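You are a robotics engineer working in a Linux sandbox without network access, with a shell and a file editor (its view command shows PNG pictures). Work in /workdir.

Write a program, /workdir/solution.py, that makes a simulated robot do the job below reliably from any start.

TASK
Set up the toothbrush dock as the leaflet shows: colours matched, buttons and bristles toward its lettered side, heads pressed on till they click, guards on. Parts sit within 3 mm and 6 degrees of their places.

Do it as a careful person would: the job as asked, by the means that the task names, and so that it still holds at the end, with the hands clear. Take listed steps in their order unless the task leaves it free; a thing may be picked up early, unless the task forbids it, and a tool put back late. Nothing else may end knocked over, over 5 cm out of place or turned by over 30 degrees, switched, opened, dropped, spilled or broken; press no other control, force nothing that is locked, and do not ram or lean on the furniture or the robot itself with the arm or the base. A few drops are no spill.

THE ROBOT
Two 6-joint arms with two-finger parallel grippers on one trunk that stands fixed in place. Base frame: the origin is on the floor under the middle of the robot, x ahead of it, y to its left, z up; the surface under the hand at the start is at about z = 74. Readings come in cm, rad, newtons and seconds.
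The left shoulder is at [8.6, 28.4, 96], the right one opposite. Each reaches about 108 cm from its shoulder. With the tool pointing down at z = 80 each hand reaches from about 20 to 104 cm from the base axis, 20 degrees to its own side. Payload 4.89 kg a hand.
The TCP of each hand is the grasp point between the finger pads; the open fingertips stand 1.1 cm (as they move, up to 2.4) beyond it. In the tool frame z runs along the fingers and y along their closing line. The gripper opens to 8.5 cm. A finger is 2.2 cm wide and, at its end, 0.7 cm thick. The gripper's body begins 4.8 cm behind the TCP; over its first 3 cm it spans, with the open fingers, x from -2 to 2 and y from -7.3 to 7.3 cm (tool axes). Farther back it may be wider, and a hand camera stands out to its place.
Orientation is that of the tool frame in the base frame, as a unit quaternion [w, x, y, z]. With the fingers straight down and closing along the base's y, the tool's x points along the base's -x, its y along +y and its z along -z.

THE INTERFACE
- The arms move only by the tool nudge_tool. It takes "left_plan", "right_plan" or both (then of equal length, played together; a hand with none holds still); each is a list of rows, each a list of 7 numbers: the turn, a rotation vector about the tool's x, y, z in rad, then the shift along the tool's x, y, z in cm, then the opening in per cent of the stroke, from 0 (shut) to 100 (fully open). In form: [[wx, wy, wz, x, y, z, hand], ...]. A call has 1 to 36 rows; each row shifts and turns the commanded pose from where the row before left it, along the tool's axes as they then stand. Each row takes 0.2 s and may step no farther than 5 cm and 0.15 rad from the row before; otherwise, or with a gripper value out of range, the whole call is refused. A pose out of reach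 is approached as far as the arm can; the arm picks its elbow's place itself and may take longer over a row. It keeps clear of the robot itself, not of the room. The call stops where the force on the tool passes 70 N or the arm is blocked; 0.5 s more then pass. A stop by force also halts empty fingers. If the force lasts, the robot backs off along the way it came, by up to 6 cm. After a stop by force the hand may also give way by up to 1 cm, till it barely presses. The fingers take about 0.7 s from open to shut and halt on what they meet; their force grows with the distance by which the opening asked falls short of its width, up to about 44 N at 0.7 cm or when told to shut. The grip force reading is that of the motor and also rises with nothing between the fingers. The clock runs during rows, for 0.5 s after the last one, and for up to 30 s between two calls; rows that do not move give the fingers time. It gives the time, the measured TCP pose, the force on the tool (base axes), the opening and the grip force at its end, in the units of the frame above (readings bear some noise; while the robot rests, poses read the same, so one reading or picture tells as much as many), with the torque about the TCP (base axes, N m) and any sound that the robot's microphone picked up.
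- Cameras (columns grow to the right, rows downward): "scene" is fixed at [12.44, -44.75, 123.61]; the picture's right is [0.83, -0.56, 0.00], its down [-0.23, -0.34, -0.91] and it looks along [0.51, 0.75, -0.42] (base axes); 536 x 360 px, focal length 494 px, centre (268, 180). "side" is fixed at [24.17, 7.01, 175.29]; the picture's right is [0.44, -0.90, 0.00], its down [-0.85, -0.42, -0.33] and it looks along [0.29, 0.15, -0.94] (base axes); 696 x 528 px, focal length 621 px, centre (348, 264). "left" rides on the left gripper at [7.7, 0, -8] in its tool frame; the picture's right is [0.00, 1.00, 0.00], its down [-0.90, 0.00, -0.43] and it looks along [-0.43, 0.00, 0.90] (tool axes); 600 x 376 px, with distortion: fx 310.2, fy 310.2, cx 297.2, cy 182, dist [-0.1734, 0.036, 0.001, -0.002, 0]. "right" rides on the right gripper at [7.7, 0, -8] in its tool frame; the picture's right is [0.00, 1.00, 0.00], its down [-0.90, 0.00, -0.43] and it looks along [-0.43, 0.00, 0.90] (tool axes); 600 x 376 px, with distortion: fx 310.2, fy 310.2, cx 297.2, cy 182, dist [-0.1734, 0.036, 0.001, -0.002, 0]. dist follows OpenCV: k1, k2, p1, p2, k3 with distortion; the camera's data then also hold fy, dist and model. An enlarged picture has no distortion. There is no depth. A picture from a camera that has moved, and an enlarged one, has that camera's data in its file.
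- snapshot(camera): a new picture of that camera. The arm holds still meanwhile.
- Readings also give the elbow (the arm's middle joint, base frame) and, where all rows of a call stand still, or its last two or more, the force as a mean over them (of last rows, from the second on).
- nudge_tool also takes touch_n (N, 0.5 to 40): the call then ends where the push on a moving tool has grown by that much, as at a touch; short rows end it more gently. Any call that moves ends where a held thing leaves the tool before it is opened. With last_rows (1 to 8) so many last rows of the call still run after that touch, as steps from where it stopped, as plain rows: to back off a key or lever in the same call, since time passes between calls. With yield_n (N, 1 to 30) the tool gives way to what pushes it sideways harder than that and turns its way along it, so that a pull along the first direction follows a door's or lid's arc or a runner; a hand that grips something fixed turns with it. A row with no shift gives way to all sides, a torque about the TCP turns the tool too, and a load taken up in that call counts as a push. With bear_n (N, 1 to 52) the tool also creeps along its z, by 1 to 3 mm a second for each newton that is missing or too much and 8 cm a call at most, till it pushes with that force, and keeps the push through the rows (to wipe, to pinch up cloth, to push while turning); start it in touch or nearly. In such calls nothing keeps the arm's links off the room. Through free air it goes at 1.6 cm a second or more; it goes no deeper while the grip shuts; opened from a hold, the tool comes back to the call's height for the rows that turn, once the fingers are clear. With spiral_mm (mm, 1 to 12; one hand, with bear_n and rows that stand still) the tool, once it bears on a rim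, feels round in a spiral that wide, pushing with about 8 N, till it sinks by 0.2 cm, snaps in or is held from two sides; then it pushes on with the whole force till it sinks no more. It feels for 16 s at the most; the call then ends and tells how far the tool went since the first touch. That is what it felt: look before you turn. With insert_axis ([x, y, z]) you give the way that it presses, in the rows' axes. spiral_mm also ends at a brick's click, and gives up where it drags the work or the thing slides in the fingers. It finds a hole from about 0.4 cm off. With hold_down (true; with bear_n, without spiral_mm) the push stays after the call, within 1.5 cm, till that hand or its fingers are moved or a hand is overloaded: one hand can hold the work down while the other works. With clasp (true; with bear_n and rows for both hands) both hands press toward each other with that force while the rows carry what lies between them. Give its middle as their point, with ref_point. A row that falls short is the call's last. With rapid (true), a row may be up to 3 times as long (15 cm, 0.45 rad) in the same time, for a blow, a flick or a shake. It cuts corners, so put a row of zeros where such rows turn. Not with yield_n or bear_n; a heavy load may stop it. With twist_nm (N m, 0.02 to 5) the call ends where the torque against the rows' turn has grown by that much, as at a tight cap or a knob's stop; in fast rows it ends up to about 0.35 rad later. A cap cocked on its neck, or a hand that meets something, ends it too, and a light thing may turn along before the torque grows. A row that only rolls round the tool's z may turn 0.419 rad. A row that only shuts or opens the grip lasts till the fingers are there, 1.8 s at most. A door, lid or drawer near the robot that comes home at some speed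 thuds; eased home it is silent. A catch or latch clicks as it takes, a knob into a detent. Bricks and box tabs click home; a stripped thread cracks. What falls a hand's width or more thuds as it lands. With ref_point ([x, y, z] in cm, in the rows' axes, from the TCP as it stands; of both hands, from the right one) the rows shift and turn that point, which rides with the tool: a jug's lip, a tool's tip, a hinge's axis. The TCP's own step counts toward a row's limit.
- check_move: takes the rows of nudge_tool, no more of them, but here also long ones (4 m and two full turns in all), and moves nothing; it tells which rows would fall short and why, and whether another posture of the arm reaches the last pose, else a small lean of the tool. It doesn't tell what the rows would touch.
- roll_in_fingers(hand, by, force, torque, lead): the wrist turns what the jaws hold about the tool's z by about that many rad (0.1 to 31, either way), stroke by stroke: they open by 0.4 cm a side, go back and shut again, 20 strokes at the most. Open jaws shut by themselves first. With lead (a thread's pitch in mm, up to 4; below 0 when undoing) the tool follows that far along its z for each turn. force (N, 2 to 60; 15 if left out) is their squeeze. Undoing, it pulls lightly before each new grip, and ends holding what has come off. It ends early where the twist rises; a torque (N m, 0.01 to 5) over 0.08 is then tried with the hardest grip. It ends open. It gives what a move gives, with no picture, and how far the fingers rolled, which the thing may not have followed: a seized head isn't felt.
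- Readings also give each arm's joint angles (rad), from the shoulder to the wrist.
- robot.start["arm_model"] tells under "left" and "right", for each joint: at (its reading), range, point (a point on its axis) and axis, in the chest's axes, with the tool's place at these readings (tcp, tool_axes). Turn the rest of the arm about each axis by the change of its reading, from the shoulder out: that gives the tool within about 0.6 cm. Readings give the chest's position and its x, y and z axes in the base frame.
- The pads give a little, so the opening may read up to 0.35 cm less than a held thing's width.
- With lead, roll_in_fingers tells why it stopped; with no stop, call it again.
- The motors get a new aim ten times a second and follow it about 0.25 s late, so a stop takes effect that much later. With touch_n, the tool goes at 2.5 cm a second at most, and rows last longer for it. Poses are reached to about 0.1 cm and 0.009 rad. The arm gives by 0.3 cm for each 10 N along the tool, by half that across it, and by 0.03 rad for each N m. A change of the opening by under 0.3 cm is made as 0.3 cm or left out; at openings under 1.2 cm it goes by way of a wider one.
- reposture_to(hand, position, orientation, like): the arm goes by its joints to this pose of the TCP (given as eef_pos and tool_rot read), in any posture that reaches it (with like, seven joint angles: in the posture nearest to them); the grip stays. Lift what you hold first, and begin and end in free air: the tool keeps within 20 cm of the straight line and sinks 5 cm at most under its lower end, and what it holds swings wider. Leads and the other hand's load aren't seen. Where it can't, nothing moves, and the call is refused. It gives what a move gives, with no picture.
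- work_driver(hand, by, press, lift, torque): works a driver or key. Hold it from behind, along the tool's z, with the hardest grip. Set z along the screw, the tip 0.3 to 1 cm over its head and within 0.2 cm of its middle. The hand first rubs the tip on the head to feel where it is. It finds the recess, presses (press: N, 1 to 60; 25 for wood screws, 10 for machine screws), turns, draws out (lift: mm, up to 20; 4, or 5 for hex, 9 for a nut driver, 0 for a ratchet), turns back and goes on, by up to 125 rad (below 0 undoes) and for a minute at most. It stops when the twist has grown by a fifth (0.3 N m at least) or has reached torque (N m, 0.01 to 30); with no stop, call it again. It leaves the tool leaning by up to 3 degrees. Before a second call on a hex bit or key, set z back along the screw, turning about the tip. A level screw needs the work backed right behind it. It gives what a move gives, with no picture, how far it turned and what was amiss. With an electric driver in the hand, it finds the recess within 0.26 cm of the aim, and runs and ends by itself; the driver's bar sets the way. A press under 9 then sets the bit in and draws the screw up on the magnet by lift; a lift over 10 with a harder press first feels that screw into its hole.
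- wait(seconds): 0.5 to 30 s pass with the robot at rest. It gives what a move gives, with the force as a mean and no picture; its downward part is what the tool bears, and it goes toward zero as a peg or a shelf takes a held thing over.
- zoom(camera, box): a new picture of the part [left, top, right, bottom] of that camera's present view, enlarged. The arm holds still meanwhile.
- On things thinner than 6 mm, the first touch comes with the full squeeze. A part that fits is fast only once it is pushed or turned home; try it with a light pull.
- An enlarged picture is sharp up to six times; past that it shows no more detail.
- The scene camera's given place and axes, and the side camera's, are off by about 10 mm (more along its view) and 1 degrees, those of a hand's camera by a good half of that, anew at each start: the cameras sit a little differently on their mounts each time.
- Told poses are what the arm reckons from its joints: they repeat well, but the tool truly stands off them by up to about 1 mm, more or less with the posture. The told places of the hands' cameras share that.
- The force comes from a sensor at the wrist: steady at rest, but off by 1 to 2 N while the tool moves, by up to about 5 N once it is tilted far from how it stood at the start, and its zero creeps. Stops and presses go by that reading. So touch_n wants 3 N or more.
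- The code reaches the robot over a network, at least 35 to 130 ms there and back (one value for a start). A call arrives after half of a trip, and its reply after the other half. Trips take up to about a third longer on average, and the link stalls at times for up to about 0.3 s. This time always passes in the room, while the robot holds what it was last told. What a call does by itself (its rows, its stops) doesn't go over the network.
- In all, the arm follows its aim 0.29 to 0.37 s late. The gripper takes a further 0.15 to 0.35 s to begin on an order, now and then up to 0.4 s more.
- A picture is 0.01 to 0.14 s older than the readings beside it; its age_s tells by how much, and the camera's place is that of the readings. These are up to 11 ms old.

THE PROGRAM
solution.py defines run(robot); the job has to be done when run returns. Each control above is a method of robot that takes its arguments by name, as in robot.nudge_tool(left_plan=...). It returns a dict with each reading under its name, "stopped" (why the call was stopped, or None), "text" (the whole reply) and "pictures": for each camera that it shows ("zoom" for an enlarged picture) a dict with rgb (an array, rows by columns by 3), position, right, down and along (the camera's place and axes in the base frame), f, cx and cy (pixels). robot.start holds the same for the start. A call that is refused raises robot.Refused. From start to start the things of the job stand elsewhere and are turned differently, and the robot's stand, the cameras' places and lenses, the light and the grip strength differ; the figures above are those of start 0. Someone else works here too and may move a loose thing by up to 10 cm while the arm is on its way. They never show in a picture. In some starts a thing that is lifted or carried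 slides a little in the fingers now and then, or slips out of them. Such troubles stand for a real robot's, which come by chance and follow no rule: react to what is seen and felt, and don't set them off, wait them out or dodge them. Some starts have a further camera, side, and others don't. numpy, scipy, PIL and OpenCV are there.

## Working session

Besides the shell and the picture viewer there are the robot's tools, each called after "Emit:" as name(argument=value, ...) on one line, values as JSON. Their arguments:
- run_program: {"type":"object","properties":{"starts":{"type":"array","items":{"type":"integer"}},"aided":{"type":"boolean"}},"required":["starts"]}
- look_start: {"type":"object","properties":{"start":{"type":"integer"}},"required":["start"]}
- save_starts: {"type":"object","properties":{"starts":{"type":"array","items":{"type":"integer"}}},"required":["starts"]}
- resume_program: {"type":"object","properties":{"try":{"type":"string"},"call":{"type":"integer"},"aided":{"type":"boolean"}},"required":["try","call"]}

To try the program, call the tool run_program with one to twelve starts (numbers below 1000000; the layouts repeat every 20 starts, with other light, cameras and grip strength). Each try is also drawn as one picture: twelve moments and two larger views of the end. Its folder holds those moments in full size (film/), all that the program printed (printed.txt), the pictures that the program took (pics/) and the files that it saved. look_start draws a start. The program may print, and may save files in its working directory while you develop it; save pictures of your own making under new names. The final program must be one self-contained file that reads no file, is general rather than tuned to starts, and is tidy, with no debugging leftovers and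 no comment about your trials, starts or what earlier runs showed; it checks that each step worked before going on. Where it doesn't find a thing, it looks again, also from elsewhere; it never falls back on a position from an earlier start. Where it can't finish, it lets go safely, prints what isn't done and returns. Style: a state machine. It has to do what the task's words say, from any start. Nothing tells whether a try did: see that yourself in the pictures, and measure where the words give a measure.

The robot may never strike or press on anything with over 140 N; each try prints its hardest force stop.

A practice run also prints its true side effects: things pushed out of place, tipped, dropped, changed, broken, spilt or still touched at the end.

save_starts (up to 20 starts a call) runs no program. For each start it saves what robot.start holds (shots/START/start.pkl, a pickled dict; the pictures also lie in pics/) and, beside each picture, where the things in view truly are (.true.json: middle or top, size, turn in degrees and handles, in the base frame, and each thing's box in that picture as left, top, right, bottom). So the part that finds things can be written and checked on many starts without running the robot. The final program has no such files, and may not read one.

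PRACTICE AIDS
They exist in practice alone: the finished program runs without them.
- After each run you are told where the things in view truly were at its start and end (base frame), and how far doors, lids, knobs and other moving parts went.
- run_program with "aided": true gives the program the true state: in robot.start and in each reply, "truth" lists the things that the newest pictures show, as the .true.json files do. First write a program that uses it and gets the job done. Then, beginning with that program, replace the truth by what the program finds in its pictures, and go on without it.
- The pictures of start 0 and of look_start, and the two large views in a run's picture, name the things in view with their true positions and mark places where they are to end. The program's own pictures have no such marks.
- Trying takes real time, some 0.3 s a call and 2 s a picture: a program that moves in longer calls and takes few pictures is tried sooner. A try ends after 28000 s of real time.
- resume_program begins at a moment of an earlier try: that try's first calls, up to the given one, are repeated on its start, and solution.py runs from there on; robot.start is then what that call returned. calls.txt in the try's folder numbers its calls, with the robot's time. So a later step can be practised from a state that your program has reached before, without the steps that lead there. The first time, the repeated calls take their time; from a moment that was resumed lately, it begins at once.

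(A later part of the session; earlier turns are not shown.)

```bash
cd /workdir && cat src/e_vision.py
```

```text
# -------------------------------------------------------------------------------------- vision

# Hue from, to, and the saturation at which a colour begins to count and counts fully.
TINTS = {"blue": (190, 240, 0.3, 0.48), "green": (90, 170, 0.15, 0.35), "orange": (5, 32, 0.45, 0.65),
         "purple": (258, 320, 0.15, 0.35), "yellow": (48, 70, 0.3, 0.5), "wood": (22, 46, 0.22, 0.32),
         "pale blue": (190, 240, 0.08, 0.2), "pale green": (90, 170, 0.06, 0.15),
         "pale orange": (5, 42, 0.1, 0.25), "pale purple": (258, 320, 0.06, 0.15)}

# The play of a fit: how far a thing may shift (cm) and turn (rad) from where it is expected.
LEVEL = np.array([1, 1, 1, 1e-4, 1e-4, 0.3])
LOOSE = np.array([1, 1, 1, 0.2, 0.2, 0.2])
SLIDING = np.array([1, 1, 0.002, 1e-4, 1e-4, 0.3])
HELD_FAST = np.array([0.04, 0.05, 0.05, 0.004, 0.006, 1e-4])
HELD_SLID = np.array([0.04, 0.05, 0.5, 0.02, 0.1, 1e-4])
HELD_ASKEW = np.array([0.3, 0.1, 0.3, 0.05, 0.2, 1e-4])

Outline = namedtuple("Outline", "points normals colours")


class Match(namedtuple("Match", "part evidence edges colours")):
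    """A part as fitted to views, and how well they bear it out."""

    @property
    def good(self):
        return self.edges > 0.42

    @property
    def sure(self):
        """Small parts, a head that lies and whatever shows little are easily taken for a rim or the like."""
        edges, colours = {"handle": (0.42, 0), "ring": (0.56, 0), "guard": (0.56, 0.25),
                          "head": (0.53 if self.part.lying else 0.42, 0.62)}[self.part.kind]
        return self.evidence > 15 and self.edges > edges and self.colours >= colours


def sample(image, pixels):
    pixels = pixels.astype(np.float32)
    return cv2.remap(image, pixels[..., 0], pixels[..., 1], cv2.INTER_LINEAR,
                     borderMode=cv2.BORDER_REPLICATE)


def camera_pose(picture):
    axes = np.column_stack([picture[key] for key in ("right", "down", "along")])
    return frame(picture["position"], Rotation.from_matrix(axes).as_matrix())


class Eye:
    """The left hand's camera, with what is known of its mount and its colour cast."""

    def __init__(self, robot, arm):
        self.robot, self.arm = robot, arm
        self.lens = robot.start["pictures"]["left"]
        self.mount = inv(arm.pose) @ camera_pose(self.lens)
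        self.error, self.gains, self.pictures = np.eye(4), np.full(3, 1 / 255, np.float32), 1

    def picture(self, points=None, held=None):
        """A view enlarged round the points, or of all that the camera sees."""
        size = np.array(self.lens["rgb"].shape[1::-1])
        low, high = np.zeros(2), size
        if points is not None:
            local = placed(inv(self.arm.pose @ self.mount @ self.error), points)
            flat = np.clip(local[:, :2] / np.maximum(local[:, 2:], 1), -1.2, 1.2)
            square, (k1, k2) = (flat ** 2).sum(1, keepdims=True), self.lens["dist"][:2]
            pixels = flat * (1 + k1 * square + k2 * square ** 2) * self.lens["f"]
            pixels += (self.lens["cx"], self.lens["cy"])
            half = size / 2 * np.clip((np.ptp(pixels, axis=0) / size).max(), 1 / 6, 1)
            middle = np.clip((pixels.min(0) + pixels.max(0)) / 2, half, size - half)
            low, high = middle - half, middle + half
        box = [int(round(value)) for value in (*low, *high)]
        view = View(self.robot.zoom(camera="left", box=box)["pictures"]["zoom"], self.arm.gap, held, self)
        self.pictures += 1
        self.mount = self.mount @ twist(untwist(inv(self.arm.pose @ self.mount) @ view.told) / self.pictures)
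        return view

    def balance(self, views):
        """Takes the brightest pale things in the views as white."""
        pixels = np.vstack([cv2.medianBlur(view.raw, 5)[::3, ::3].reshape(-1, 3) for view in views])
        pixels = pixels[pixels.max(1) < 250]
        pale = pixels.min(1)
        self.gains = (1 / np.median(pixels[pale >= np.percentile(pale, 98)], 0)).astype(np.float32)

    def calibrate(self, dock, views):
        """Finds how the camera sits on its mount from views of the dock. Gives the misfit that is left."""
        marks = np.array([piece.points.mean(0) for piece in dock.shape])
        for reach, heights in ((1.8, (-0.8, 0, 0.8)), (0.8, (-0.4, 0, 0.4)), *[(0.3, (0,))] * 3):
            matches = [locate([dock], [view], reach, heights, LEVEL) for view in views]
            seen = [(view, view.project(placed(match.part.pose, marks)))
                    for view, match in zip(views, matches) if match.edges > 0.72]
            if len(seen) < 4:
                return np.inf
            error, pose = self.error, dock.pose

            def misfit(step):
                self.error = error @ twist(step[:6])
                dock.pose = pose @ twist([*step[6:9], 0, 0, step[9]])
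                return np.ravel([(view.project(placed(dock.pose, marks)) - pixels) / view.scale(pose[:3, 3])
                                 for view, pixels in seen])

            left = misfit(least_squares(misfit, np.zeros(10), loss="soft_l1", f_scale=0.02).x)
        return np.sqrt((left ** 2).mean())


class View:
    """An undistorted picture with the place that it was taken from."""

    def __init__(self, picture, gap, held, eye):
        self.raw, self.f, self.centre = picture["rgb"], picture["f"], np.array([picture["cx"], picture["cy"]])
        self.told, self.gap, self.held, self.eye = camera_pose(picture), gap, held, eye

    @property
    def camera(self):
        return self.told @ self.eye.error

    @property
    def tool(self):
        return self.told @ inv(self.eye.mount)

    @cached_property
    def rgb(self):
        return cv2.GaussianBlur(self.raw * self.eye.gains, (0, 0), 0.7 + self.f / 2500)

    @cached_property
    def hsv(self):
        return cv2.split(cv2.cvtColor(self.rgb, cv2.COLOR_RGB2HSV))

    def project(self, points):
        camera = self.camera
        local = (points - camera[:3, 3]) @ camera[:3, :3]
        return local[..., :2] / np.maximum(local[..., 2:], 0.5) * self.f + self.centre

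    def slopes(self, points):
        """Pixels that the points move for each cm along x, y and z."""
        return (self.project(points[:, None] + 0.01 * np.eye(3)) - self.project(points)[:, None]) / 0.01

    def scale(self, points):
        """Pixels to the cm at the points."""
        camera = self.camera
        return self.f / np.maximum((points - camera[:3, 3]) @ camera[:3, 2], 1)

    def contains(self, pixels):
        return ((pixels > 3) & (pixels < np.array(self.raw.shape[1::-1]) - 4)).all(-1)

    @lru_cache(24)
    def tint(self, colour):
        """How well each pixel fits a colour, from 0 to 1."""
        hue, saturation, value = self.hsv
        if colour == "white":
            return ramp(saturation, 0.35, 0.15) * ramp(value, 0.15, 0.3)
        low, high, weak, strong = TINTS[colour]
        return (ramp(hue, low - 4, low) * ramp(hue, high + 4, high) * ramp(saturation, weak, strong)
                * ramp(value, 0.05, 0.12))

    @lru_cache(20)
    def grain(self, blur):
        """The direction of the edges at a blur, as cosine and sine of twice their angle."""
        dy, dx = np.gradient(cv2.GaussianBlur(self.rgb, (0, 0), blur * 0.7) * blur, axis=(0, 1))
        terms = np.dstack([(dx * dx - dy * dy).sum(2), (2 * dx * dy).sum(2), (dx * dx + dy * dy).sum(2)])
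        terms = cv2.GaussianBlur(terms, (0, 0), blur * 0.7)
        return terms[..., :2] / (terms[..., 2:] + 0.025 ** 2)

    def clutter(self, point):
        """How much each pixel lies on a sharp edge, for things as far off as the point."""
        blur = max(0.06 * self.scale(point), 0.7)
        fine, coarse = (cv2.GaussianBlur(self.rgb, (0, 0), size * blur) for size in (1, 2.5))
        sharp = norm(fine - coarse, axis=2) / (norm(coarse, axis=2) + 0.2)
        return ramp(cv2.dilate(sharp, disc(2 * blur)), 0.015, 0.04)

    def hand(self):
        """The fingers and what they hold, as (pose, piece) pairs."""
        tool = self.tool
        pieces = [(tool @ turn("z", side), piece) for side in (0, 180) for piece in finger(round(self.gap, 1))]
        return pieces + ([(tool @ self.held.pose, piece) for piece in self.held.shape] if self.held else [])


@lru_cache(None)
def finger(gap):
    return [Piece(block(*box)) for box in hand_boxes(gap)[:4]]


def hidden(points, eye, pose, piece, margin):
    """Which of the points the piece, grown by the margin, hides from the eye."""
    normals = piece.planes[:, :3] @ pose[:3, :3].T
    height = (points - pose[:3, 3]) @ normals.T + piece.planes[:, 3] - margin
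    climb = (eye - points) @ normals.T
    crossing = -height / np.where(abs(climb) < 1e-9, 1e-9, climb)
    enters = np.where(climb <= -1e-9, crossing, 0).max(1)
    return np.maximum(enters, 0) < np.where(climb > -1e-9, crossing, 1).min(1)


def outline(part, view, spacing, others=(), above=-np.inf):
    """Points along the edges of a part that show in the view, with their outward normals there."""
    points, normals, colours = [], [], []
    for piece in part.shape:
        corners = placed(part.pose, piece.points)
        pixels = view.project(corners)
        first = cv2.convexHull(pixels.astype(np.float32), returnPoints=False)[:, 0]
        second = np.roll(first, -1)
        sides = pixels[second] - pixels[first]
        ends = np.r_[0, np.cumsum(norm(sides, axis=1))]
        count = int(np.clip(ends[-1] / view.scale(corners.mean(0)) / spacing, 8, 12 / spacing))
        at = np.interp((np.arange(count) + 0.5) / count * ends[-1], ends, np.arange(len(ends)))
        side, share = at.astype(int), (at % 1)[:, None]
        points.append(corners[first[side]] * (1 - share) + corners[second[side]] * share)
        normals.append(unit(sides[side][:, ::-1] * (1, -1)))
        colours += [piece.colour or ""] * count
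    points, normals, eye = np.vstack(points), np.vstack(normals), view.camera[:3, 3]
    shown = view.contains(view.project(points)) & (points[:, 2] > above)
    solids = [(part.pose, piece, -0.015) for piece in part.shape]
    solids += [(pose, piece, 0.06) for pose, piece in view.hand()]
    solids += [(other.pose, piece, 0.06) for other in others for piece in other.shape]
    for pose, piece, margin in solids:
        if piece.planes is not None and shown.any():
            shown[shown] = ~hidden(points[shown], eye, pose, piece, margin)
    return Outline(points[shown], normals[shown], np.array(colours)[shown])


def mostly_hidden(part, view, others):
    return len(outline(part, view, 0.2, others).points) < len(outline(part, view, 0.2).points) / 2


def agreement(view, line, blur, shifts=np.zeros((1, 3))):
    """How well the view bears out an outline, for each of the shifts: evidence, edges and colour."""
    if len(line.points) < 8:
        return np.zeros((3, len(shifts)))
    scale = np.median(view.scale(line.points))
    pixels = view.project(line.points)[:, None] + shifts @ view.slopes(line.points)
    x, y = line.normals.T
    grain = view.grain(round(max(float(blur * scale), 0.8), 1))
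    edges = (sample(grain, pixels) * np.c_[x * x - y * y, 2 * x * y][:, None]).sum(2)
    inside = pixels - line.normals[:, None] * max(0.1 * scale, 2)
    colours = np.vstack([sample(view.tint(colour), inside[line.colours == colour])
                         for colour in set(line.colours.tolist()) - {""}] or [0 * edges])
    return np.array([(edges - 0.3).sum(0) + 0.5 * (colours - 0.5).sum(0), edges.mean(0), colours.mean(0)])


def edge_offsets(view, line, reach):
    """Pixels from each point of an outline to the edge near it, and how clear that edge is."""
    steps = np.arange(-np.ceil(reach) - 1, np.ceil(reach) + 1.1, 0.5)
    profile = sample(view.rgb, view.project(line.points)[:, None] + steps[:, None] * line.normals[:, None])
    strength = norm(profile[:, 2:] - profile[:, :-2], axis=2)
    steps, middle = steps[2:-2], strength[:, 1:-1]
    peaks = (middle >= strength[:, :-2]) & (middle > strength[:, 2:])
    best = (middle * peaks * np.exp(-(steps / reach) ** 2)).argmax(1)
    rows = np.arange(len(best))
    before, top, after = (strength[rows, best + n] for n in range(3))
    nudge = 0.25 * (after - before) / np.maximum(2 * top - before - after, 1e-6)
    return steps[best] + np.clip(nudge, -0.25, 0.25), peaks[rows, best] * ramp(top, 0.008, 0.03)


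def refine(part, views, play, basis=None, **sight):
    """Draws a part onto the edges in the views.

    The play is along the axes of the basis, which by default stands level in the middle of the part.
    """
    basis = frame(part.middle) if basis is None else basis
    start, total = part.pose, np.zeros(6)
    for reach in (0.2, 0.15, 0.1, 0.07, 0.05, 0.04):
        rows, offsets, weights = [np.zeros((0, 6))], [], []
        for view in views:
            line = outline(part, view, 0.1, **sight)
            if len(line.points):
                scale = view.scale(line.points)
                offset, weight = edge_offsets(view, line, max(reach * np.median(scale), 2))
                slope = (view.slopes(line.points) * line.normals[:, None]).sum(2) / scale[:, None]
                moment = np.cross(line.points - basis[:3, 3], slope)
                rows.append(np.c_[slope @ basis[:3, :3], moment @ basis[:3, :3]])
                offsets += list(offset / scale)
                weights += list(weight)
        rows, offsets, step = np.vstack(rows), np.array(offsets), np.zeros(6)
        for _ in range(4):
            weight = np.array(weights) / (1 + ((offsets - rows @ step) / (reach / 3)) ** 2) ** 2
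            weighed = rows.T * weight * 30 / max(len(rows), 30) / 0.015 ** 2
            stiffness = 1 / np.square(play)
            step = np.linalg.solve(weighed @ rows + np.diag(stiffness), weighed @ offsets - stiffness * total)
        total += step
        part = part.at(basis @ twist(total) @ inv(basis) @ start)
    scores = np.array([agreement(view, outline(part, view, 0.1, **sight), 0.03)[:, 0] for view in views])
    evidences, edges, colours = scores.T
    return Match(part, evidences.sum(), (edges.mean() + edges.min()) / 2, colours.mean())


def locate(guesses, views, reach, heights, play, basis=None, **sight):
    """The best match for any of the guesses, moved by up to the reach and to any of the heights."""
    step = max(reach / 10, 0.08)
    across = np.arange(-round(reach / step), round(reach / step) + 1) * step
    shifts = np.array(list(product(across, across, heights))) @ (np.eye(3) if basis is None else basis[:3, :3].T)
    found = []
    for guess in guesses:
        score = sum(agreement(view, outline(guess, view, 0.2, **sight), 0.7 * step, shifts)[0] for view in views)
        found.append((score.max(), guess.at(frame(shifts[score.argmax()]) @ guess.pose)))
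    found.sort(key=lambda entry: -entry[0])
    return max((refine(part, views, play, basis, **sight) for _, part in found[:4]), key=evidence)


def evidence(match):
    return match.evidence


def spun(part):
    return [part.at(part.pose @ turn("z", angle)) for angle in range(0, 360, 15)]


def resting(guess, attitude, turns):
    """A part in an attitude, turned about the vertical by each of the turns, on the ground of the guess."""
    parts = [guess.at(turn("z", angle) @ attitude) for angle in turns]
    return [part.at(frame([*(guess.middle - part.middle)[:2], guess.floor - part.floor]) @ part.pose) for part in parts]


def propped(guess):
    """The ways in which a ring or guard may lean on a rim or the like."""
    edges = [np.eye(4)]
    if guess.kind == "guard":
        edges += [turn("z", 90), turn("x", 90)]
    return [part for edge, tilt in product(edges, (18, 36, 54, 72))
            for part in resting(guess, turn("y", tilt) @ edge, range(0, 360, 15))]


def rest_poses(guess):
    """The ways in which a part may rest about the guess, as (guesses, play, how unlikely it is)."""
    if guess.kind == "ring":
        return [(resting(guess, np.eye(4), [0]), LOOSE * (1, 1, 1, 0.15, 0.15, 1e-3), 0),
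                (resting(guess, turn("y", 90), range(0, 180, 15)), LOOSE, 5)]
    if guess.kind == "guard":
        return [(resting(guess, attitude, range(0, span, 15)), LEVEL, doubt) for attitude, span, doubt in
                ((np.eye(4), 180, 0), (turn("x", 180), 180, 17), (turn("x", 90), 360, 0), (turn("y", 90), 360, 0))]
    if guess.upright:
        leaning = [part for tilt in (5, 10) for angle in range(0, 360, 45)
                   for part in resting(guess, turn("y", tilt) @ turn("z", -angle), [angle])]
        return [(spun(guess.at(frame(guess.pose[:3, 3]))), LEVEL, 0), (leaning, LOOSE, 12)]
    changes, rolls = np.r_[-10:11:5], range(0, 360, 90 if guess.kind == "head" else 360)
    return [([part for change, roll in product(changes, rolls)
              for part in resting(guess, turn("y", tilt + change) @ turn("z", roll), bearing + changes)], LOOSE, 0)
            for bearing, tilt in ((guess.bearing, guess.tilt), (guess.bearing + 180, 180 - guess.tilt))]


def hollowness(guard, views):
    """How much the end that is taken for a guard's mouth looks open (above zero) or closed."""
    edge = np.array([(x, y, 0) for x, y in product(np.linspace(-1, 1, 7), repeat=2) if max(abs(x), abs(y)) == 1])
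    total = 0
    for view in views:
        if unit(guard.pose[:3, 3] - view.camera[:3, 3]) @ guard.pose[:3, 2] > 0.3:
            inside, rim = (sample(view.hsv[2], view.project(placed(guard.pose, edge * size))[None]) + 1e-3
                           for size in ((0.6, 0.45, 0), (0.93, 0.78, 0)))
            total += abs(np.log(inside / rim)).mean() - 0.34
    return total


def recognise(guess, views, reach, heights, others):
    """The best match for a part that rests about the guess, in whatever way."""
    sight = dict(others=others, above=guess.floor + 2.5 if guess.kind == "handle" and guess.upright else -np.inf)
    lengthwise = 0.3
    if guess.kind in STANDS and guess.lying:  # it may be propped on something
        reach, heights, lengthwise = 2.4, (-0.3, 0.3, 1.0, 1.8, 3.3), 4
    matches = []
    for guesses, play, doubt in rest_poses(guess):
        match = locate(guesses, views, reach, heights, play, **sight)
        if guess.kind in STANDS:
            basis = frame(match.part.middle, match.part.pose[:3, :3])
            slides = np.arange(-lengthwise, lengthwise + 0.01, 0.1)
            match = max(match, locate(spun(match.part), views, 0.16, slides, play, basis, **sight), key=evidence)
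        matches.append((match.evidence - doubt * len(views), match))
    best = max(matches, key=lambda entry: entry[0])[1]
    if guess.kind not in STANDS and best.edges < 0.7 and best.colours > 0.25:
        leaning = locate(propped(guess.at(best.part.pose)), views, 0.8, (-0.4, 0, 0.4), LOOSE, **sight)
        if leaning.edges > max(best.edges + 0.08, 0.72) and leaning.evidence > best.evidence:
            best = leaning
    if guess.kind == "guard" and abs(best.part.pose[2, 2]) < 0.99:
        other_way = refine(guess.at(best.part.pose @ shift(z=2.35) @ turn("x", 180)), views, LEVEL, **sight)
        return max(best, other_way, key=lambda match: hollowness(match.part, views))
    return best


def colour_seen(part, views, others):
    """Which of the four colours a handle or ring shows most of."""
    def share(colour):
        painted = Part(part.kind, "pale " + colour, part.pose)
        return sum(agreement(view, outline(painted, view, 0.2, others), 0.03)[2, 0] for view in views)

    return max(COLOURS, key=share)


def squared(held, height):
    """A part in the tool frame as the fingers leave it that close at a height: midway and flat to the pads."""
    place = placed(held.pose, height * UP)
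    if held.round_at(height) and abs(held.pose[1, 2]) < 0.7:
        closing = unit(held.pose[1, :3] * (1, 1, 0))
    else:
        closing = np.eye(3)[abs(held.pose[1, :3]).argmax()] * np.sign(max(held.pose[1, :3], key=abs))
    swing = twist([0, 0, 0, *np.cross(held.pose[:3, :3] @ closing, (0, 1, 0))])
    held = held.at(frame(place) @ swing @ frame(-place) @ held.pose)
    return held.at(shift(y=-held.span(height)[0]) @ held.pose)


def in_fingers(held, height, views, trusted=False):
    """The best match for a part that was held thus in the tool frame, and whether it has moved since.

    The views have to give the same place for the camera. A trusted pose is only touched up.
    """
    tool = views[0].tool
    part = held.at(tool @ held.pose)
    axis = part.pose[:3, 2]
    across = unit(np.cross(tool[:3, 1], axis))
    basis = frame(placed(part.pose, height * UP), np.c_[across, np.cross(axis, across), axis])

    def tipped(pitches, rocks):
        return [part.at(basis @ turn("y", pitch) @ turn("x", rock) @ inv(basis) @ part.pose)
                for pitch in pitches for rock in rocks]

    best = fast = refine(part, views, HELD_FAST, basis)
    if not trusted:
        slides = np.arange(-4.5 if held.kind == "handle" else -1.8, 0.9, 0.06)
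        slid = locate(tipped(range(-6, 7), (0,)), views, 0, slides, HELD_SLID, basis)
        if slid.edges > fast.edges + 0.06 and slid.evidence > fast.evidence + 6 * len(views):
            best = slid
    if best.edges < 0.55 and len(views) > 1:
        askew = locate(tipped(range(-32, 33, 4), (-3, 0, 3)), views, 0.8, np.arange(-1.2, 1.3, 0.15), HELD_ASKEW, basis)
        if askew.edges > best.edges + 0.12:
            best = askew
    return best, best is not fast
```

```bash
cd /workdir && cat src/f_survey.py src/g_plan.py
```

```text
# -------------------------------------------------------------------------------------- survey

CELL = 0.25
GRID = np.stack(np.meshgrid(np.arange(28, 108, CELL), np.arange(-57, 98, CELL), indexing="ij"), -1)
# Heights on a part's axis at which it is looked for.
SPINES = {"handle": (3.0, 5.0, 7.0, 10.0, 12.0), "ring": (0.6,), "head": (1.0, 2.5, 4.5, 6.0, 7.0),
          "guard": (1.3,)}


def disc(radius):
    reach = np.arange(-int(radius), int(radius) + 1)
    return (np.hypot(reach, reach[:, None]) <= radius).astype(np.uint8)


def opened(image, radius):
    """The image without what is bright and narrower than twice the radius."""
    return cv2.morphologyEx(image, cv2.MORPH_OPEN, disc(radius))


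def offset(chart, way):
    """The chart with the value from some way off at each cell."""
    return cv2.warpAffine(chart, np.array([[1, 0, -way[1] / CELL], [0, 1, -way[0] / CELL]]), chart.shape[::-1])


def away_from(places, distance):
    """The cells that lie farther than a distance from all of the places."""
    return np.all([norm(GRID - place[:2], axis=2) > distance for place in places], 0)


def largest_patch(mask):
    count, labels, stats, _ = cv2.connectedComponentsWithStats(mask.astype(np.uint8))
    return labels == 1 + (stats[1:, cv2.CC_STAT_AREA].argmax() if count > 1 else 0)


def steepest_fall(chart, distances, cells):
    """The distance above zero at which the chart, as a mean over the cells, falls most steeply."""
    cells = cells & (distances > 0)
    steps = (distances[cells] / CELL).astype(int)
    profile = np.bincount(steps, chart[cells]) / np.maximum(np.bincount(steps), 1)
    return (np.argmax(profile[:-4] - profile[4:]) + 2.5) * CELL


def best_poses(charts, poses, least, apart):
    """From one chart of scores for each pose: the best places as (score, pose there), best first."""
    best, which = np.zeros(GRID.shape[:2]), np.zeros(GRID.shape[:2], int)
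    for n, chart in enumerate(charts):
        which[chart > best] = n
        best = np.maximum(best, chart)
    while best.max() > least:
        row, column = np.unravel_index(best.argmax(), best.shape)
        yield best[row, column], shift(*GRID[row, column]) @ poses[which[row, column]]
        best[norm(GRID - GRID[row, column], axis=2) < apart] = 0


def free_pixels(view, known=()):
    """1 where neither the hand nor the known things cover the view."""
    solids = [placed(pose, piece.points) for pose, piece in view.hand()]
    solids += [placed(part.pose, piece.points) for part in known for piece in part.shape]
    free = np.ones(view.raw.shape[:2], np.float32)
    for points in solids:
        corners = cv2.convexHull(view.project(points).round().astype(np.int32))
        cv2.fillConvexPoly(free, corners, 0)
        cv2.polylines(free, [corners], True, 0, int(0.5 * view.scale(points.mean(0))) + 1)
    free[[0, -1]] = free[:, [0, -1]] = 0
    return free


def stands_out(view, colour):
    """How much each pixel looks like a small thing of a colour."""
    if colour != "white":
        return view.tint(colour)
    pale = view.rgb.min(2)
    return ramp(pale / (opened(pale, view.f / 22) + 0.05), 1.08, 1.35) * ramp(view.hsv[1], 0.4, 0.2)


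class Survey:
    """Wide views of the table, laid over each other on level planes."""

    def __init__(self, views):
        self.views = views

    def charter(self, layer, known=()):
        """A function that charts a layer of the views at a height, as a mean over those that see it."""
        masks = [free_pixels(view, known)[..., None] for view in self.views]
        stacks = [np.dstack([np.atleast_3d(layer(view)) * mask, mask]) for view, mask in zip(self.views, masks)]

        def chart(height):
            points = np.dstack([GRID, np.full(GRID.shape[:2], height)])
            total = sum(sample(stack, view.project(points)) for view, stack in zip(self.views, stacks))
            return np.squeeze(total[..., :-1] / (total[..., -1:] + 0.6))

        return chart

    def docks(self):
        """Docks at the places where the four coloured marks may lie on a white ground, best first."""
        height = TABLE + DOCK_HEIGHT
        band = disc(SOCKET_MARK / CELL) - np.pad(disc(1.5 / CELL), 2).astype(np.float32)
        white = cv2.blur(self.charter(lambda view: view.tint("white"))(height), (5, 5))
        marks = {colour: cv2.filter2D(self.charter(lambda view: view.tint("pale " + colour))(height), -1,
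                                      band / band.sum()) for colour in COLOURS}
        poses = [shift(z=height) @ turn("z", angle) for angle in range(0, 360, 4)]
        charts = (np.prod([offset(marks[c], placed(pose, SOCKETS[c])) for c in COLOURS], 0).clip(0) ** 0.25
                  * np.min([offset(white, placed(pose, (x, y, 0))) for x in (-3, 3) for y in (-6, 0, 6)], 0)
                  for pose in poses)
        return [Part("dock", None, pose) for _, pose in islice(best_poses(charts, poses, 0.05, 8), 2)]

    def ground(self, dock):
        """A chart of the table's top in front of the leaflet, and balls that fill the leaflet."""
        table = dock.pose[2, 3] - DOCK_HEIGHT
        wood = self.charter(lambda view: view.tint("wood"))(table) > 0.6
        seen = self.charter(lambda view: np.float32(1))(table)
        vivid = self.charter(lambda view: np.ptp(view.rgb, axis=2))(table) / np.maximum(seen, 0.5)
        x, y = (GRID - dock.pose[:2, 3]).transpose(2, 0, 1)
        for outward, across in ((-x - 4, y), (y - 42, x), (-y - 42, x)):  # the front edge and the two ends
            wood &= outward < steepest_fall(vivid, outward, (abs(across) < 40) & (seen > 0.5))
        top = np.zeros(wood.shape, np.uint8)
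        cv2.fillConvexPoly(top, cv2.convexHull(cv2.findNonZero(opened(wood.astype(np.uint8), 2.5 / CELL))), 1)
        paper = self.charter(lambda view: ramp(view.hsv[1], 0.14, 0.08) * ramp(view.hsv[2], 0.4, 0.55), [dock])(table)
        paper = ((paper > 0.5) & (GRID[..., 0] > dock.pose[0, 3] + 5)).astype(np.uint8)
        sheet = largest_patch(opened(cv2.morphologyEx(paper, cv2.MORPH_CLOSE, disc(2 / CELL)) * top, 2 / CELL))
        foot = [GRID[sheet[:, n].argmax(), n] for n in np.flatnonzero(sheet.any(0))[::10]]
        leaflet = [(x + 2 + 0.4 * z, y, table + z, 2.0) for x, y in foot for z in np.arange(1, 28, 2.5)]
        top[np.maximum.accumulate(sheet)] = 0
        return top, np.array(leaflet).reshape(-1, 4)

    def bare(self, top, table, known):
        """A chart of how far each place on the table lies from any edge or rim."""
        middle = np.r_[GRID[top > 0].mean(0), table]
        plain = self.charter(lambda view: view.clutter(middle), known)(table + TRAY) < 0.3
        return cv2.distanceTransform(plain * cv2.erode(top, disc(2 / CELL), borderValue=0), cv2.DIST_L2, 5) * CELL

    def parts(self, kind, colour, known, table, free):
        """Where a part may stand or lie within the free cells, as (score, part)."""
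        tint = colour or {"head": "white", "guard": "yellow"}[kind]
        chart = self.charter(lambda view: stands_out(view, tint), known)

        def level(height):
            soft = cv2.GaussianBlur(chart(table + 0.3 + height), (0, 0), 0.4 / CELL)
            return (soft - opened(soft, 2.5 / CELL)) * free

        poses, charts = [shift(z=table + 0.3)], [np.min([level(height) for height in SPINES[kind]], 0)]
        if len(SPINES[kind]) > 1:
            radius = BALLS[kind][0, 3]
            low = level(radius)
            for angle in range(0, 180, 6):
                poses.append(shift(z=table + 0.3 + radius) @ turn("z", angle) @ turn("y", 90)
                             @ shift(z=-np.mean(SPINES[kind])))
                along = [offset(low, placed(poses[-1], height * UP)) for height in SPINES[kind]]
                beyond = [offset(low, placed(poses[-1], height * UP)) for height in (-1.5, SPINES[kind][-1] + 2.5)]
                charts.append(0.35 * (np.min(along, 0) + np.mean(along, 0)) - 0.7 * np.max(beyond, 0))
        found = list(islice(best_poses(charts, poses, 0.1, 2.5), 12))
        if len(poses) > 1:  # what seems to stand may lie instead
            found += [(0.9 * score, pose) for score, pose in islice(best_poses(charts[1:], poses[1:], 0.1, 2.5), 6)]
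        return [(score, Part(kind, colour, pose)) for score, pose in found]


# ------------------------------------------------------------------------------------ planning

HOVER, MOST_LEAN = 4.2, 60
ASIDES, TILTS = (0, -0.45, 0.45, -0.9, 0.9), (0, -13, 13, -26, 26)
# How each kind is held: the heights on its axis (the later ones only where it lies), how far the fingertips
# reach past, the angle between the ways to close on it, how far the hand may lean while it stands, and how
# far aside of the fingers' middle it may be.
Hold = namedtuple("Hold", "heights past spacing lean asides")
HOLDS = {"handle": Hold((10.3, 6.5, 3.0), 1.0, 15, 20, (0,)),
         "ring": Hold((0.4,), 0.25, 15, 20, (0, -0.45, 0.45, -0.8, 0.8)),
         "head": Hold((6.5, 1.3), 1.1, 180, 40, (0,)),
         "guard": Hold((1.6,), 0.7, 90, 40, ASIDES)}
Grasp = namedtuple("Grasp", "cost part tool gap rise height")
Goal = namedtuple("Goal", "cost part socket")
# A way to look: from how far, at which angles from the vertical (best first), and how far off the fingers'
# line the target may lie in the picture; beyond 30 degrees it shows between the fingers.
Look = namedtuple("Look", "distance slants sight", defaults=(38,))


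def route(start, goal, gap, space, safe, load, inward):
    """Poses to go through from start to goal, or None: up to a clear height (the safe one at best), across and down.

    On the way up the hand goes some way inward, away from the table's edge, if there is room.
    """
    ends = clearance([start, goal], gap, space, load)
    best, best_spare = None, -np.inf
    heights = sorted(np.arange(96, 113, 2.0), key=lambda z: (z < safe, abs(z - safe)))
    ways = [(0, 0)] * bool(norm(start[:3, 3] - goal[:3, 3]) < 16)
    ways += [(heights[0], x) for x in (inward, inward / 2) if x > 1] + [(height, 0) for height in heights]
    for height, x in ways:
        stops = [start, *[raised(end, height, space.cabinet) for end in (shift(x) @ start, goal) if height], goal]
        poses = np.vstack([between(a, b) for a, b in zip(stops, stops[1:])])
        away = norm(poses[:, None, :3, 3] - np.array([start[:3, 3], goal[:3, 3]]), axis=2)
        wished = np.minimum((ends - 0.2 + 0.1 * away).min(1), 2.5)
        room = clearance(poses, gap, space, load)
        spare = (room - wished).min()
        if spare >= 0:
            return stops[1:]
        if not x and spare > best_spare + 0.3 and (room > np.minimum(wished - 0.5, 0.4)).all():
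            best, best_spare = stops[1:], spare
    return best


def viewpoints(target, look, bearings, mount, gap, space, load):
    """Tool poses that show the target clear of the balls, as (cost, bearing, pose), best first."""
    options, balls, (distance, slants, most) = [], space.balls, look
    for bearing, slant, farther in product(bearings, slants, (0, 4, 9)):
        lean = slant - np.clip(slant, 15, most)
        eye = placed(frame(target) @ turn("z", bearing) @ turn("y", slant), (0, 0, distance + farther))
        pose = turn("z", bearing) @ turn("y", lean) @ DOWN
        pose[:3, 3] = eye - placed(pose, mount[:3, 3])
        sight, offsets = unit(eye - target), balls[:, :3] - target
        along = offsets @ sight
        blocked = (along > 2) & (norm(offsets - along[:, None] * sight, axis=1) < balls[:, 3] + 1.2)
        options.append((farther / 6 + abs(slant - slants[0]) / 15 + 3 * blocked.any(), bearing, pose))
    poses = np.array([pose for _, _, pose in options])
    room, roll = clearance(poses, gap, space, load), posture(poses)[1]
    return sorted(((cost + abs(r) / 3 + 2 * ramp(free, 3, 1), bearing, pose)
                   for (cost, bearing, pose), free, r in zip(options, room, roll) if free > 1),
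                  key=lambda option: option[0])


def strain(tools):
    """The cost of the hand's lean and roll at each tool pose; infinite where it is out of reach."""
    reached, roll, _ = posture(tools)
    lean = np.degrees(np.arccos(np.clip(-tools[:, 2, 2], -1, 1)))
    return np.where(reached & (lean < MOST_LEAN + 4), lean / 12 + (lean / 25) ** 2 + abs(roll) / 4, np.inf)


def awkwardness(tools, gap, space, rise):
    """The cost of working at each tool pose, coming from above; infinite where it can't be done."""
    room = np.min([clearance(shift(z=height) @ tools, gap, space) for height in (0, rise / 2, rise)], 0)
    return np.where(room > 0.1, strain(tools) + 4 * ramp(room, 1.5, 0.1) ** 2, np.inf)


def open_above(grasp, space):
    """Whether the hand can come down to a grasp from over the top of things."""
    over = shift(z=grasp.rise) @ grasp.tool
    return bool(route(raised(over, 104, space.cabinet), over, grasp.gap, space, 104, None, 0))


def righting(part, space):
    """The cost of leaning the hand over the top of a lying part, as is needed to stand it up."""
    place = frame(placed(part.pose, HOLDS[part.kind].heights[0] * UP) + 2.2 * UP)
    tools = np.array([place @ turn("z", part.bearing + side) @ turn("y", lean) @ DOWN @ shift(z=-0.8)
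                      for side, lean in ((0, 35), (180, -55))])
    return awkwardness(tools, 3.5, space, 5).min()


def footprint(tool, width, gap):
    """Rows of places that the two fingertips pass over while they close."""
    sides = np.linspace(width / 2 + 0.3, gap / 2 + 1.0, 6)
    return placed(tool, np.dstack(np.meshgrid(np.linspace(-1.2, 1.2, 9), np.r_[sides, -sides], fingertip(gap))))


def grasps(part, space, roughness, failed, hemmed_in=False):
    """The ways to take a part, cheapest first.

    Roughness tells how uneven the ground is at places; tool poses like the failed ones cost more. The hand
    leans about its closing line. Only for a part that is hemmed in may that line tilt, or run from end to end.
    """
    hold, floor = HOLDS[part.kind], part.floor
    space = space._replace(balls=space.balls[space.balls[:, 2:].sum(1) > floor + 0.7], floor=floor)
    if part.lying:
        bearings = part.bearing + np.arange(0, 360, 180 if part.kind in STANDS and not hemmed_in else 90)
    else:
        bearings = heading(part.pose) + np.arange(0, 360, hold.spacing)
    most = hold.lean if part.tilt < 45 else MOST_LEAN
    leans = [lean for lean in range(-most, most + 1, 5) if abs(lean) < 10 or lean % 10 == 0 or most == MOST_LEAN]
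    ways, tilts = list(product(leans, ASIDES if hemmed_in else hold.asides)), TILTS if hemmed_in else (0,)
    holds = np.array([turn("y", lean) @ DOWN @ shift(aside, 0, hold.past) for lean, aside in ways])
    options = []
    for height, bearing, tilt, margin in product(hold.heights[:None if part.lying else 1], bearings, tilts, (1.6, 0.9)):
        place = frame(placed(part.pose, height * UP)) @ turn("z", bearing) @ turn("x", tilt)
        local = part.at(inv(place) @ part.pose)
        (middle, width), skew = local.span(height), local.skew * (part.kind in STANDS or not part.upright)
        if width > STROKE - 0.7 or width * skew > 0.85:
            continue
        gap, rise = min(width + margin, STROKE), max(part.points[:, 2].max() + 1.5 + hold.past - place[2, 3], 5)
        tools = place @ shift(y=middle) @ holds @ shift(z=-fingertip(width))
        tips = block((-1.1, 1.1), (-gap / 2 - 0.75, gap / 2 + 0.75), (fingertip(width) + 0.02,))
        lowest = (tools[:, 2, :3] @ tips.T).min(1) + tools[:, 2, 3]
        tools[:, 2, 3] += np.maximum(floor + 0.15 - lowest, 0)
        upper_tip = np.maximum(lowest, floor + 0.15) + (gap / 2 + 0.75) * abs(place[2, 1])
        costs = (awkwardness(tools, gap, space, rise) + 1.6 - margin + abs(tilt) / 2 + 40 * skew
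                 + 3 * (height != hold.heights[0]))
        for n in np.flatnonzero((costs < np.inf) & (upper_tip < place[2, 3] - 0.15)):
            cost = costs[n] + 2.5 * ways[n][1] ** 2
            for tool in failed:
                change = inv(tool) @ tools[n]
                cost += 6 * ramp(abs(change[1, 1]), 0.7, 1) * ramp(norm(change[:3, 3]), 3, 0)
            if part.kind == "handle" and tools[n, :3, 0] @ part.pose[:3, 0] < 0.65:
                cost += 2  # the button would be out of sight
            if lowest[n] < floor + 1.6:
                rough = roughness(footprint(tools[n], width, gap))
                cost += 25 * rough.mean() + 8 * np.median(rough, 1).max()  # worst of all is a rim across the way
            options.append(Grasp(cost, part, tools[n], gap, rise, height))
    if not options and not hemmed_in and part.kind != "ring":
        return grasps(part, space, roughness, failed, hemmed_in=True)
    return sorted(options, key=lambda grasp: grasp.cost)
```

```bash
cd /workdir && cat src/h_bench.py
```

```text
# --------------------------------------------------------------------------------------- bench

# The turns about its own axis that leave a part the same.
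SYMMETRY = {"handle": 360, "ring": 15, "head": 360, "guard": 180}
INLAND = 18  # parts are carried and put down this far from the table's edge, where they can be


def sort_of(kind, socket):
    """The kind and colour of the part that belongs at a socket."""
    return kind, socket if kind in COLOURED else None


def apart(one, other):
    """The level distance between two parts."""
    return norm((one.middle - other.middle)[:2])


def sits(part, seat, shifted, angle):
    """Whether a part lies within this distance and angle of its seat."""
    error = inv(seat.pose) @ part.pose
    turned = 0 if part.kind == "ring" else heading(error)
    if part.kind == "guard":
        turned = wrapped(2 * turned) / 2
    return norm(part.middle - seat.middle) < shifted and abs(turned) < angle and error[2, 2] > np.cos(np.radians(angle))


class Bench:
    """What is known of the table and of the things on it."""

    def __init__(self):
        self.dock, self.table, self.front, self.wall, self.cabinet = None, TABLE, -np.inf, -np.inf, 74.0
        self.done, self.tried = set(), set()  # places (kind, socket) that are filled, or perhaps filled
        self.loose = {}  # the parts that are found, with the views of them
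        self.held = None  # the part in the fingers, with its pose in the tool frame
        self.guesses = defaultdict(list)  # for each kind and colour, (score, part) where it is yet to be looked for
        self.stands, self.failed = [], []  # holders and pegs; tool poses at which a grasp went wrong
        self.bare, self.leaflet = None, np.zeros((0, 4))

    @property
    def floor(self):
        return self.table + TRAY

    @property
    def missing(self):
        return [place for place in product(STEPS, COLOURS) if place not in self.done]

    @property
    def step(self):
        return self.missing[0][0] if self.missing else None

    @property
    def wanted(self):
        """How many parts of each kind and colour have yet to be found."""
        needed = Counter(sort_of(*place) for place in self.missing)
        return needed - Counter((part.kind, part.colour) for part in [*self.loose, self.held] if part)

    @property
    def due(self):
        """The loose parts that belong to the present step."""
        return [part for part in self.loose if part.kind == self.step]

    @property
    def guessed(self):
        """The best guesses for the parts that have yet to be found."""
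        return [part for key, count in self.wanted.items() for _, part in self.guesses[key][:count]]

    @property
    def crowding(self):
        """The guessed parts that may keep the hand from those that are due."""
        return [guess for guess in self.guessed if any(apart(guess, part) < 10 for part in self.due)]

    @property
    def fitted(self):
        return [self.seat(*place) for place in sorted(self.done)]

    @property
    def dock_body(self):
        return Part("dock body", None, self.dock.pose)

    def seat(self, kind, socket):
        pose = self.dock.pose @ frame(SOCKETS[socket] - SOCKET_DEPTH * UP) @ SEATS[kind]
        return Part(*sort_of(kind, socket), pose)

    def settle(self, place):
        self.tried.discard(place)
        self.done.add(place)

    def doubt(self, places):
        self.tried |= places
        self.done -= places

    def chart(self, survey):
        """Takes from a survey where the parts may be and where the table is bare."""
        top, self.leaflet = survey.ground(self.dock_body)
        self.front = np.median(GRID[top.argmax(0)[top.any(0)], 0, 0])
        self.wall = GRID[top > 0, 1].min()
        for part in self.loose:
            self.guess(part)
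        self.loose, known = {}, [self.dock_body, *self.fitted]
        deck = (abs((GRID - self.dock.pose[:2, 3]) @ self.dock.pose[:2, :2]) < np.max(DOCK_SIZE, 1)[:2]).all(2)
        deck &= away_from(placed(self.dock.pose, list(SOCKETS.values())), SOCKET_MARK + 0.5)
        for (kind, colour), count in self.wanted.items():
            free = cv2.erode(top, disc(2 / CELL))
            if kind not in COLOURED:
                free *= away_from([part.pose[:3, 3] for part in known + self.stands
                                   if part.kind in ("handle", "holder")], 4)
            found = survey.parts(kind, colour, known, self.table, free)
            if kind not in STANDS:
                found += survey.parts(kind, colour, self.fitted, self.table + DOCK_HEIGHT, deck)
            for score, part in found:
                self.guess(part, score)
            known += [part for _, part in self.guesses[kind, colour][:count]]
        self.bare = survey.bare(top, self.table, known)

    def perches(self, kind, colour):
        """Groups of guesses for a part on or right by the dock: standing, lying, and leaning on its edge."""
        part, radius = Part(kind, colour, np.eye(4)), BALLS[kind][0, 3]
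        length, (_, half_width), (_, half_length) = part.points[:, 2].max(), *DOCK_SIZE[:2]
        edges = [turn("z", side) @ shift(half_width, y) for side in (0, 180) for y in range(-10, 11, 5)]
        edges += [turn("z", side) @ shift(half_length, y) for side in (90, 270) for y in (-2, 2)]
        spots = [edge @ spot for edge in edges for spot in (shift(-2), shift(2, 0, -DOCK_HEIGHT))]
        groups = [[spot @ shift(y=y) @ turn("z", angle) for spot in spots for y in (-1.2, 1.2) for angle in (0, 45)]]
        if kind in STANDS:
            groups.append([spot @ shift(z=radius) @ turn("z", angle) @ turn("y", 90) @ shift(z=-length / 2)
                           for spot in spots for angle in range(0, 360, 10)])
            props = [shift(DOCK_HEIGHT / np.tan(slope) + radius * np.tan(slope / 2), 0,
                           radius * np.cos(slope) - DOCK_HEIGHT) @ turn("y", np.degrees(slope) - 90)
                     for slope in np.arcsin(DOCK_HEIGHT / length) + np.radians(range(-5, 46, 10))]
            groups.append([edge @ turn("z", swing) @ prop @ end for edge, swing, prop, end in
                           product(edges, range(-60, 61, 10), props, (np.eye(4), shift(z=length) @ turn("x", 180)))])
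        return [[part.at(self.dock.pose @ pose) for pose in group] for group in groups]

    def open_side(self, part):
        """The bearing from which the dock hides nothing of a part that is close to it; else None."""
        x, y, _ = placed(inv(self.dock.pose), part.middle)
        return heading(self.dock.pose) + 180 * (x < 0) if abs(x) < 8 and abs(y) < 13 else None

    def guess(self, part, score=1.0):
        """Notes a place to look for a part at, unless a better guess lies there."""
        guesses = self.guesses[part.kind, part.colour]
        near = [entry for entry in guesses if apart(part, entry[1]) < 2 and part.lying == entry[1].lying]
        if all(score >= other for other, _ in near):
            guesses[:] = sorted([entry for entry in guesses if entry not in near] + [(score, part)],
                                key=lambda entry: -entry[0])[:16]

    def forget(self, guess):
        guesses = self.guesses[guess.kind, guess.colour]
        guesses[:] = [entry for entry in guesses if entry[1] is not guess]

    def add(self, part, views):
        """Takes note of a loose part, unless it is known already."""
        if all(norm(part.middle - other.middle) > 1.2 for other in self.loose):
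            self.loose[part] = views
            if part.kind in STANDS and part.upright and abs(part.floor - self.floor) < 0.3:
                stand = Part(STANDS[part.kind], None, frame(part.pose[:3, 3]))
                self.stands = [other for other in self.stands if apart(stand, other) > 2] + [stand]
        if not self.wanted[part.kind, part.colour]:
            self.guesses[part.kind, part.colour].clear()
            self.tried = {place for place in self.tried if sort_of(*place) != (part.kind, part.colour)}

    def neighbours(self, part):
        """The known things that may hide a part."""
        things = [*self.fitted, *self.loose]
        return [self.dock_body] + [other for other in things + self.stands if apart(part, other) < 20
                                   and (other.kind != part.kind or apart(part, other) > 1.2)]

    def space(self, *spared):
        """All that is in the hand's way, but for what stands at the places of the spared parts."""
        unchecked = [self.seat(*place) for place in self.tried]
        balls = [PARKED_BALLS, self.leaflet, *[balls_of(thing.kind, thing.pose) for thing in [self.dock, *self.stands]]]
        for parts, doubt in (([*self.fitted, *unchecked, *self.loose], 0), (self.guessed, 1)):
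            balls += [balls_of(part.kind, part.pose) + (0, 0, 0, doubt) for part in parts
                      if all(apart(part, other) > 1.2 for other in spared)]
        return Space(np.vstack(balls), self.table, self.wall, self.cabinet)

    def roughness(self, part):
        """A function that tells how likely a rim or the like is at places round a loose part."""
        views = self.loose[part]
        layers = [np.where(free_pixels(view, [part]), view.clutter(part.middle), 0.1).astype(np.float32)
                  for view in views]

        def rough(places):
            points = places * (1, 1, 0) + (part.floor + 0.6) * UP
            return np.min([sample(layer, view.project(points)) for view, layer in zip(views, layers)], 0)

        return rough

    def socket_goals(self, part):
        """The places in the dock that a part may take. It has to stand upright before it goes there."""
        sockets = [socket for kind, socket in self.missing if part.pose[2, 2] > 0.9
                   and sort_of(kind, socket) == (part.kind, part.colour) and (kind, socket) not in self.tried]
        return [Goal(0, part.at(self.seat(part.kind, socket).pose @ turn("z", angle)), socket)
                for socket in sockets for angle in range(0, 360, SYMMETRY[part.kind])]

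    def rest_goals(self, part):
        """Places on the bare table to put a part down on, upright if it can be, for a better grasp."""
        places, bare = GRID[::12, ::12].reshape(-1, 2), self.bare[::12, ::12].ravel()
        space = self.space(part)
        room = (norm(places[:, None] - space.balls[:, :2], axis=2) - space.balls[:, 3]).min(1)
        costs = (3 * ramp(bare, 7, 2.5) + 4 * ramp(room, 14, 3) + 6 * ramp(places[:, 0] - self.front, INLAND, 4)
                 + abs(norm(places - SHOULDER[:2], axis=1) - 62) / 8 + norm(places - part.middle[:2], axis=1) / 25)
        spots = [n for n in np.argsort(costs) if bare[n] > 2.5 and room[n] > 3][:16]
        attitudes = [(0, turn("z", heading(self.dock.pose)))]
        if part.pose[2, 2] < -0.7:
            attitudes += [(10, turn(axis, angle)) for axis in "xy" for angle in (90, -90)]
        levelled = turn("z", part.bearing) @ turn("y", (90 - part.tilt) * part.lying) @ turn("z", -part.bearing)
        attitudes.append((25 - 20 * part.pose[2, 2], levelled @ frame(rotation=part.pose[:3, :3])))
        goals = []
        for n, (cost, attitude), angle in product(spots, attitudes, range(-180, 180, 30)):
            rest = part.at(turn("z", angle) @ attitude)
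            fall = 0.7 * (part.kind == "ring" or rest.lying)  # the fingertips may reach past it
            rest.pose = frame([*places[n] - rest.middle[:2], self.table + fall - rest.floor]) @ rest.pose
            ends = sample(self.bare, (balls_of(rest.kind, rest.pose)[None, :, 1::-1] - GRID[0, 0, ::-1]) / CELL)
            later = min(righting(rest, space), 30) + 10 * ramp(ends.min(), 2.5, 0) if rest.lying else 0
            goals.append(Goal(20 + cost + later + costs[n] + abs(angle) / 120, rest, None))
        return goals

    def best_goal(self, goals, held, gap, taken=(), limit=np.inf):
        """The cheapest of the goals for a part that lies thus in the tool frame; None if all cost over the limit."""
        if not goals:
            return None
        tools = np.array([goal.part.pose for goal in goals]) @ inv(held.pose)
        least, best, spaces = strain(tools) + [goal.cost for goal in goals], None, {}
        for n in np.argsort(least):
            cost, part, socket = goals[n]
            if least[n] >= limit:
                break
            if socket and tools[n, 2, 0] > 0.25:
                continue  # the camera would not see past the held part
            if socket not in spaces:
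                spaces[socket] = self.space(*taken, *([part] if socket else []))
            cost += awkwardness(tools[n:n + 1], gap, spaces[socket], HOVER + 1)[0]
            if cost < limit:
                best, limit = Goal(cost, part, socket), cost
        return best

    def best_grasp(self):
        """The cheapest way to bring a loose part nearer to its place, or None."""
        options = {part: grasps(part, self.space(part), self.roughness(part), self.failed) for part in self.due}
        for find_goals in (self.socket_goals, self.rest_goals):
            best, limit = None, np.inf
            for part, ways in options.items():
                goals = find_goals(part) if ways else []
                for grasp in ways:
                    held = part.at(inv(grasp.tool) @ part.pose)
                    goal = self.best_goal(goals, held, grasp.gap, [part], limit - grasp.cost)
                    if goal and open_above(grasp, self.space(part)):
                        limit = grasp.cost + goal.cost
                        best = grasp._replace(cost=limit)
            if best:
                return best
        return None
```

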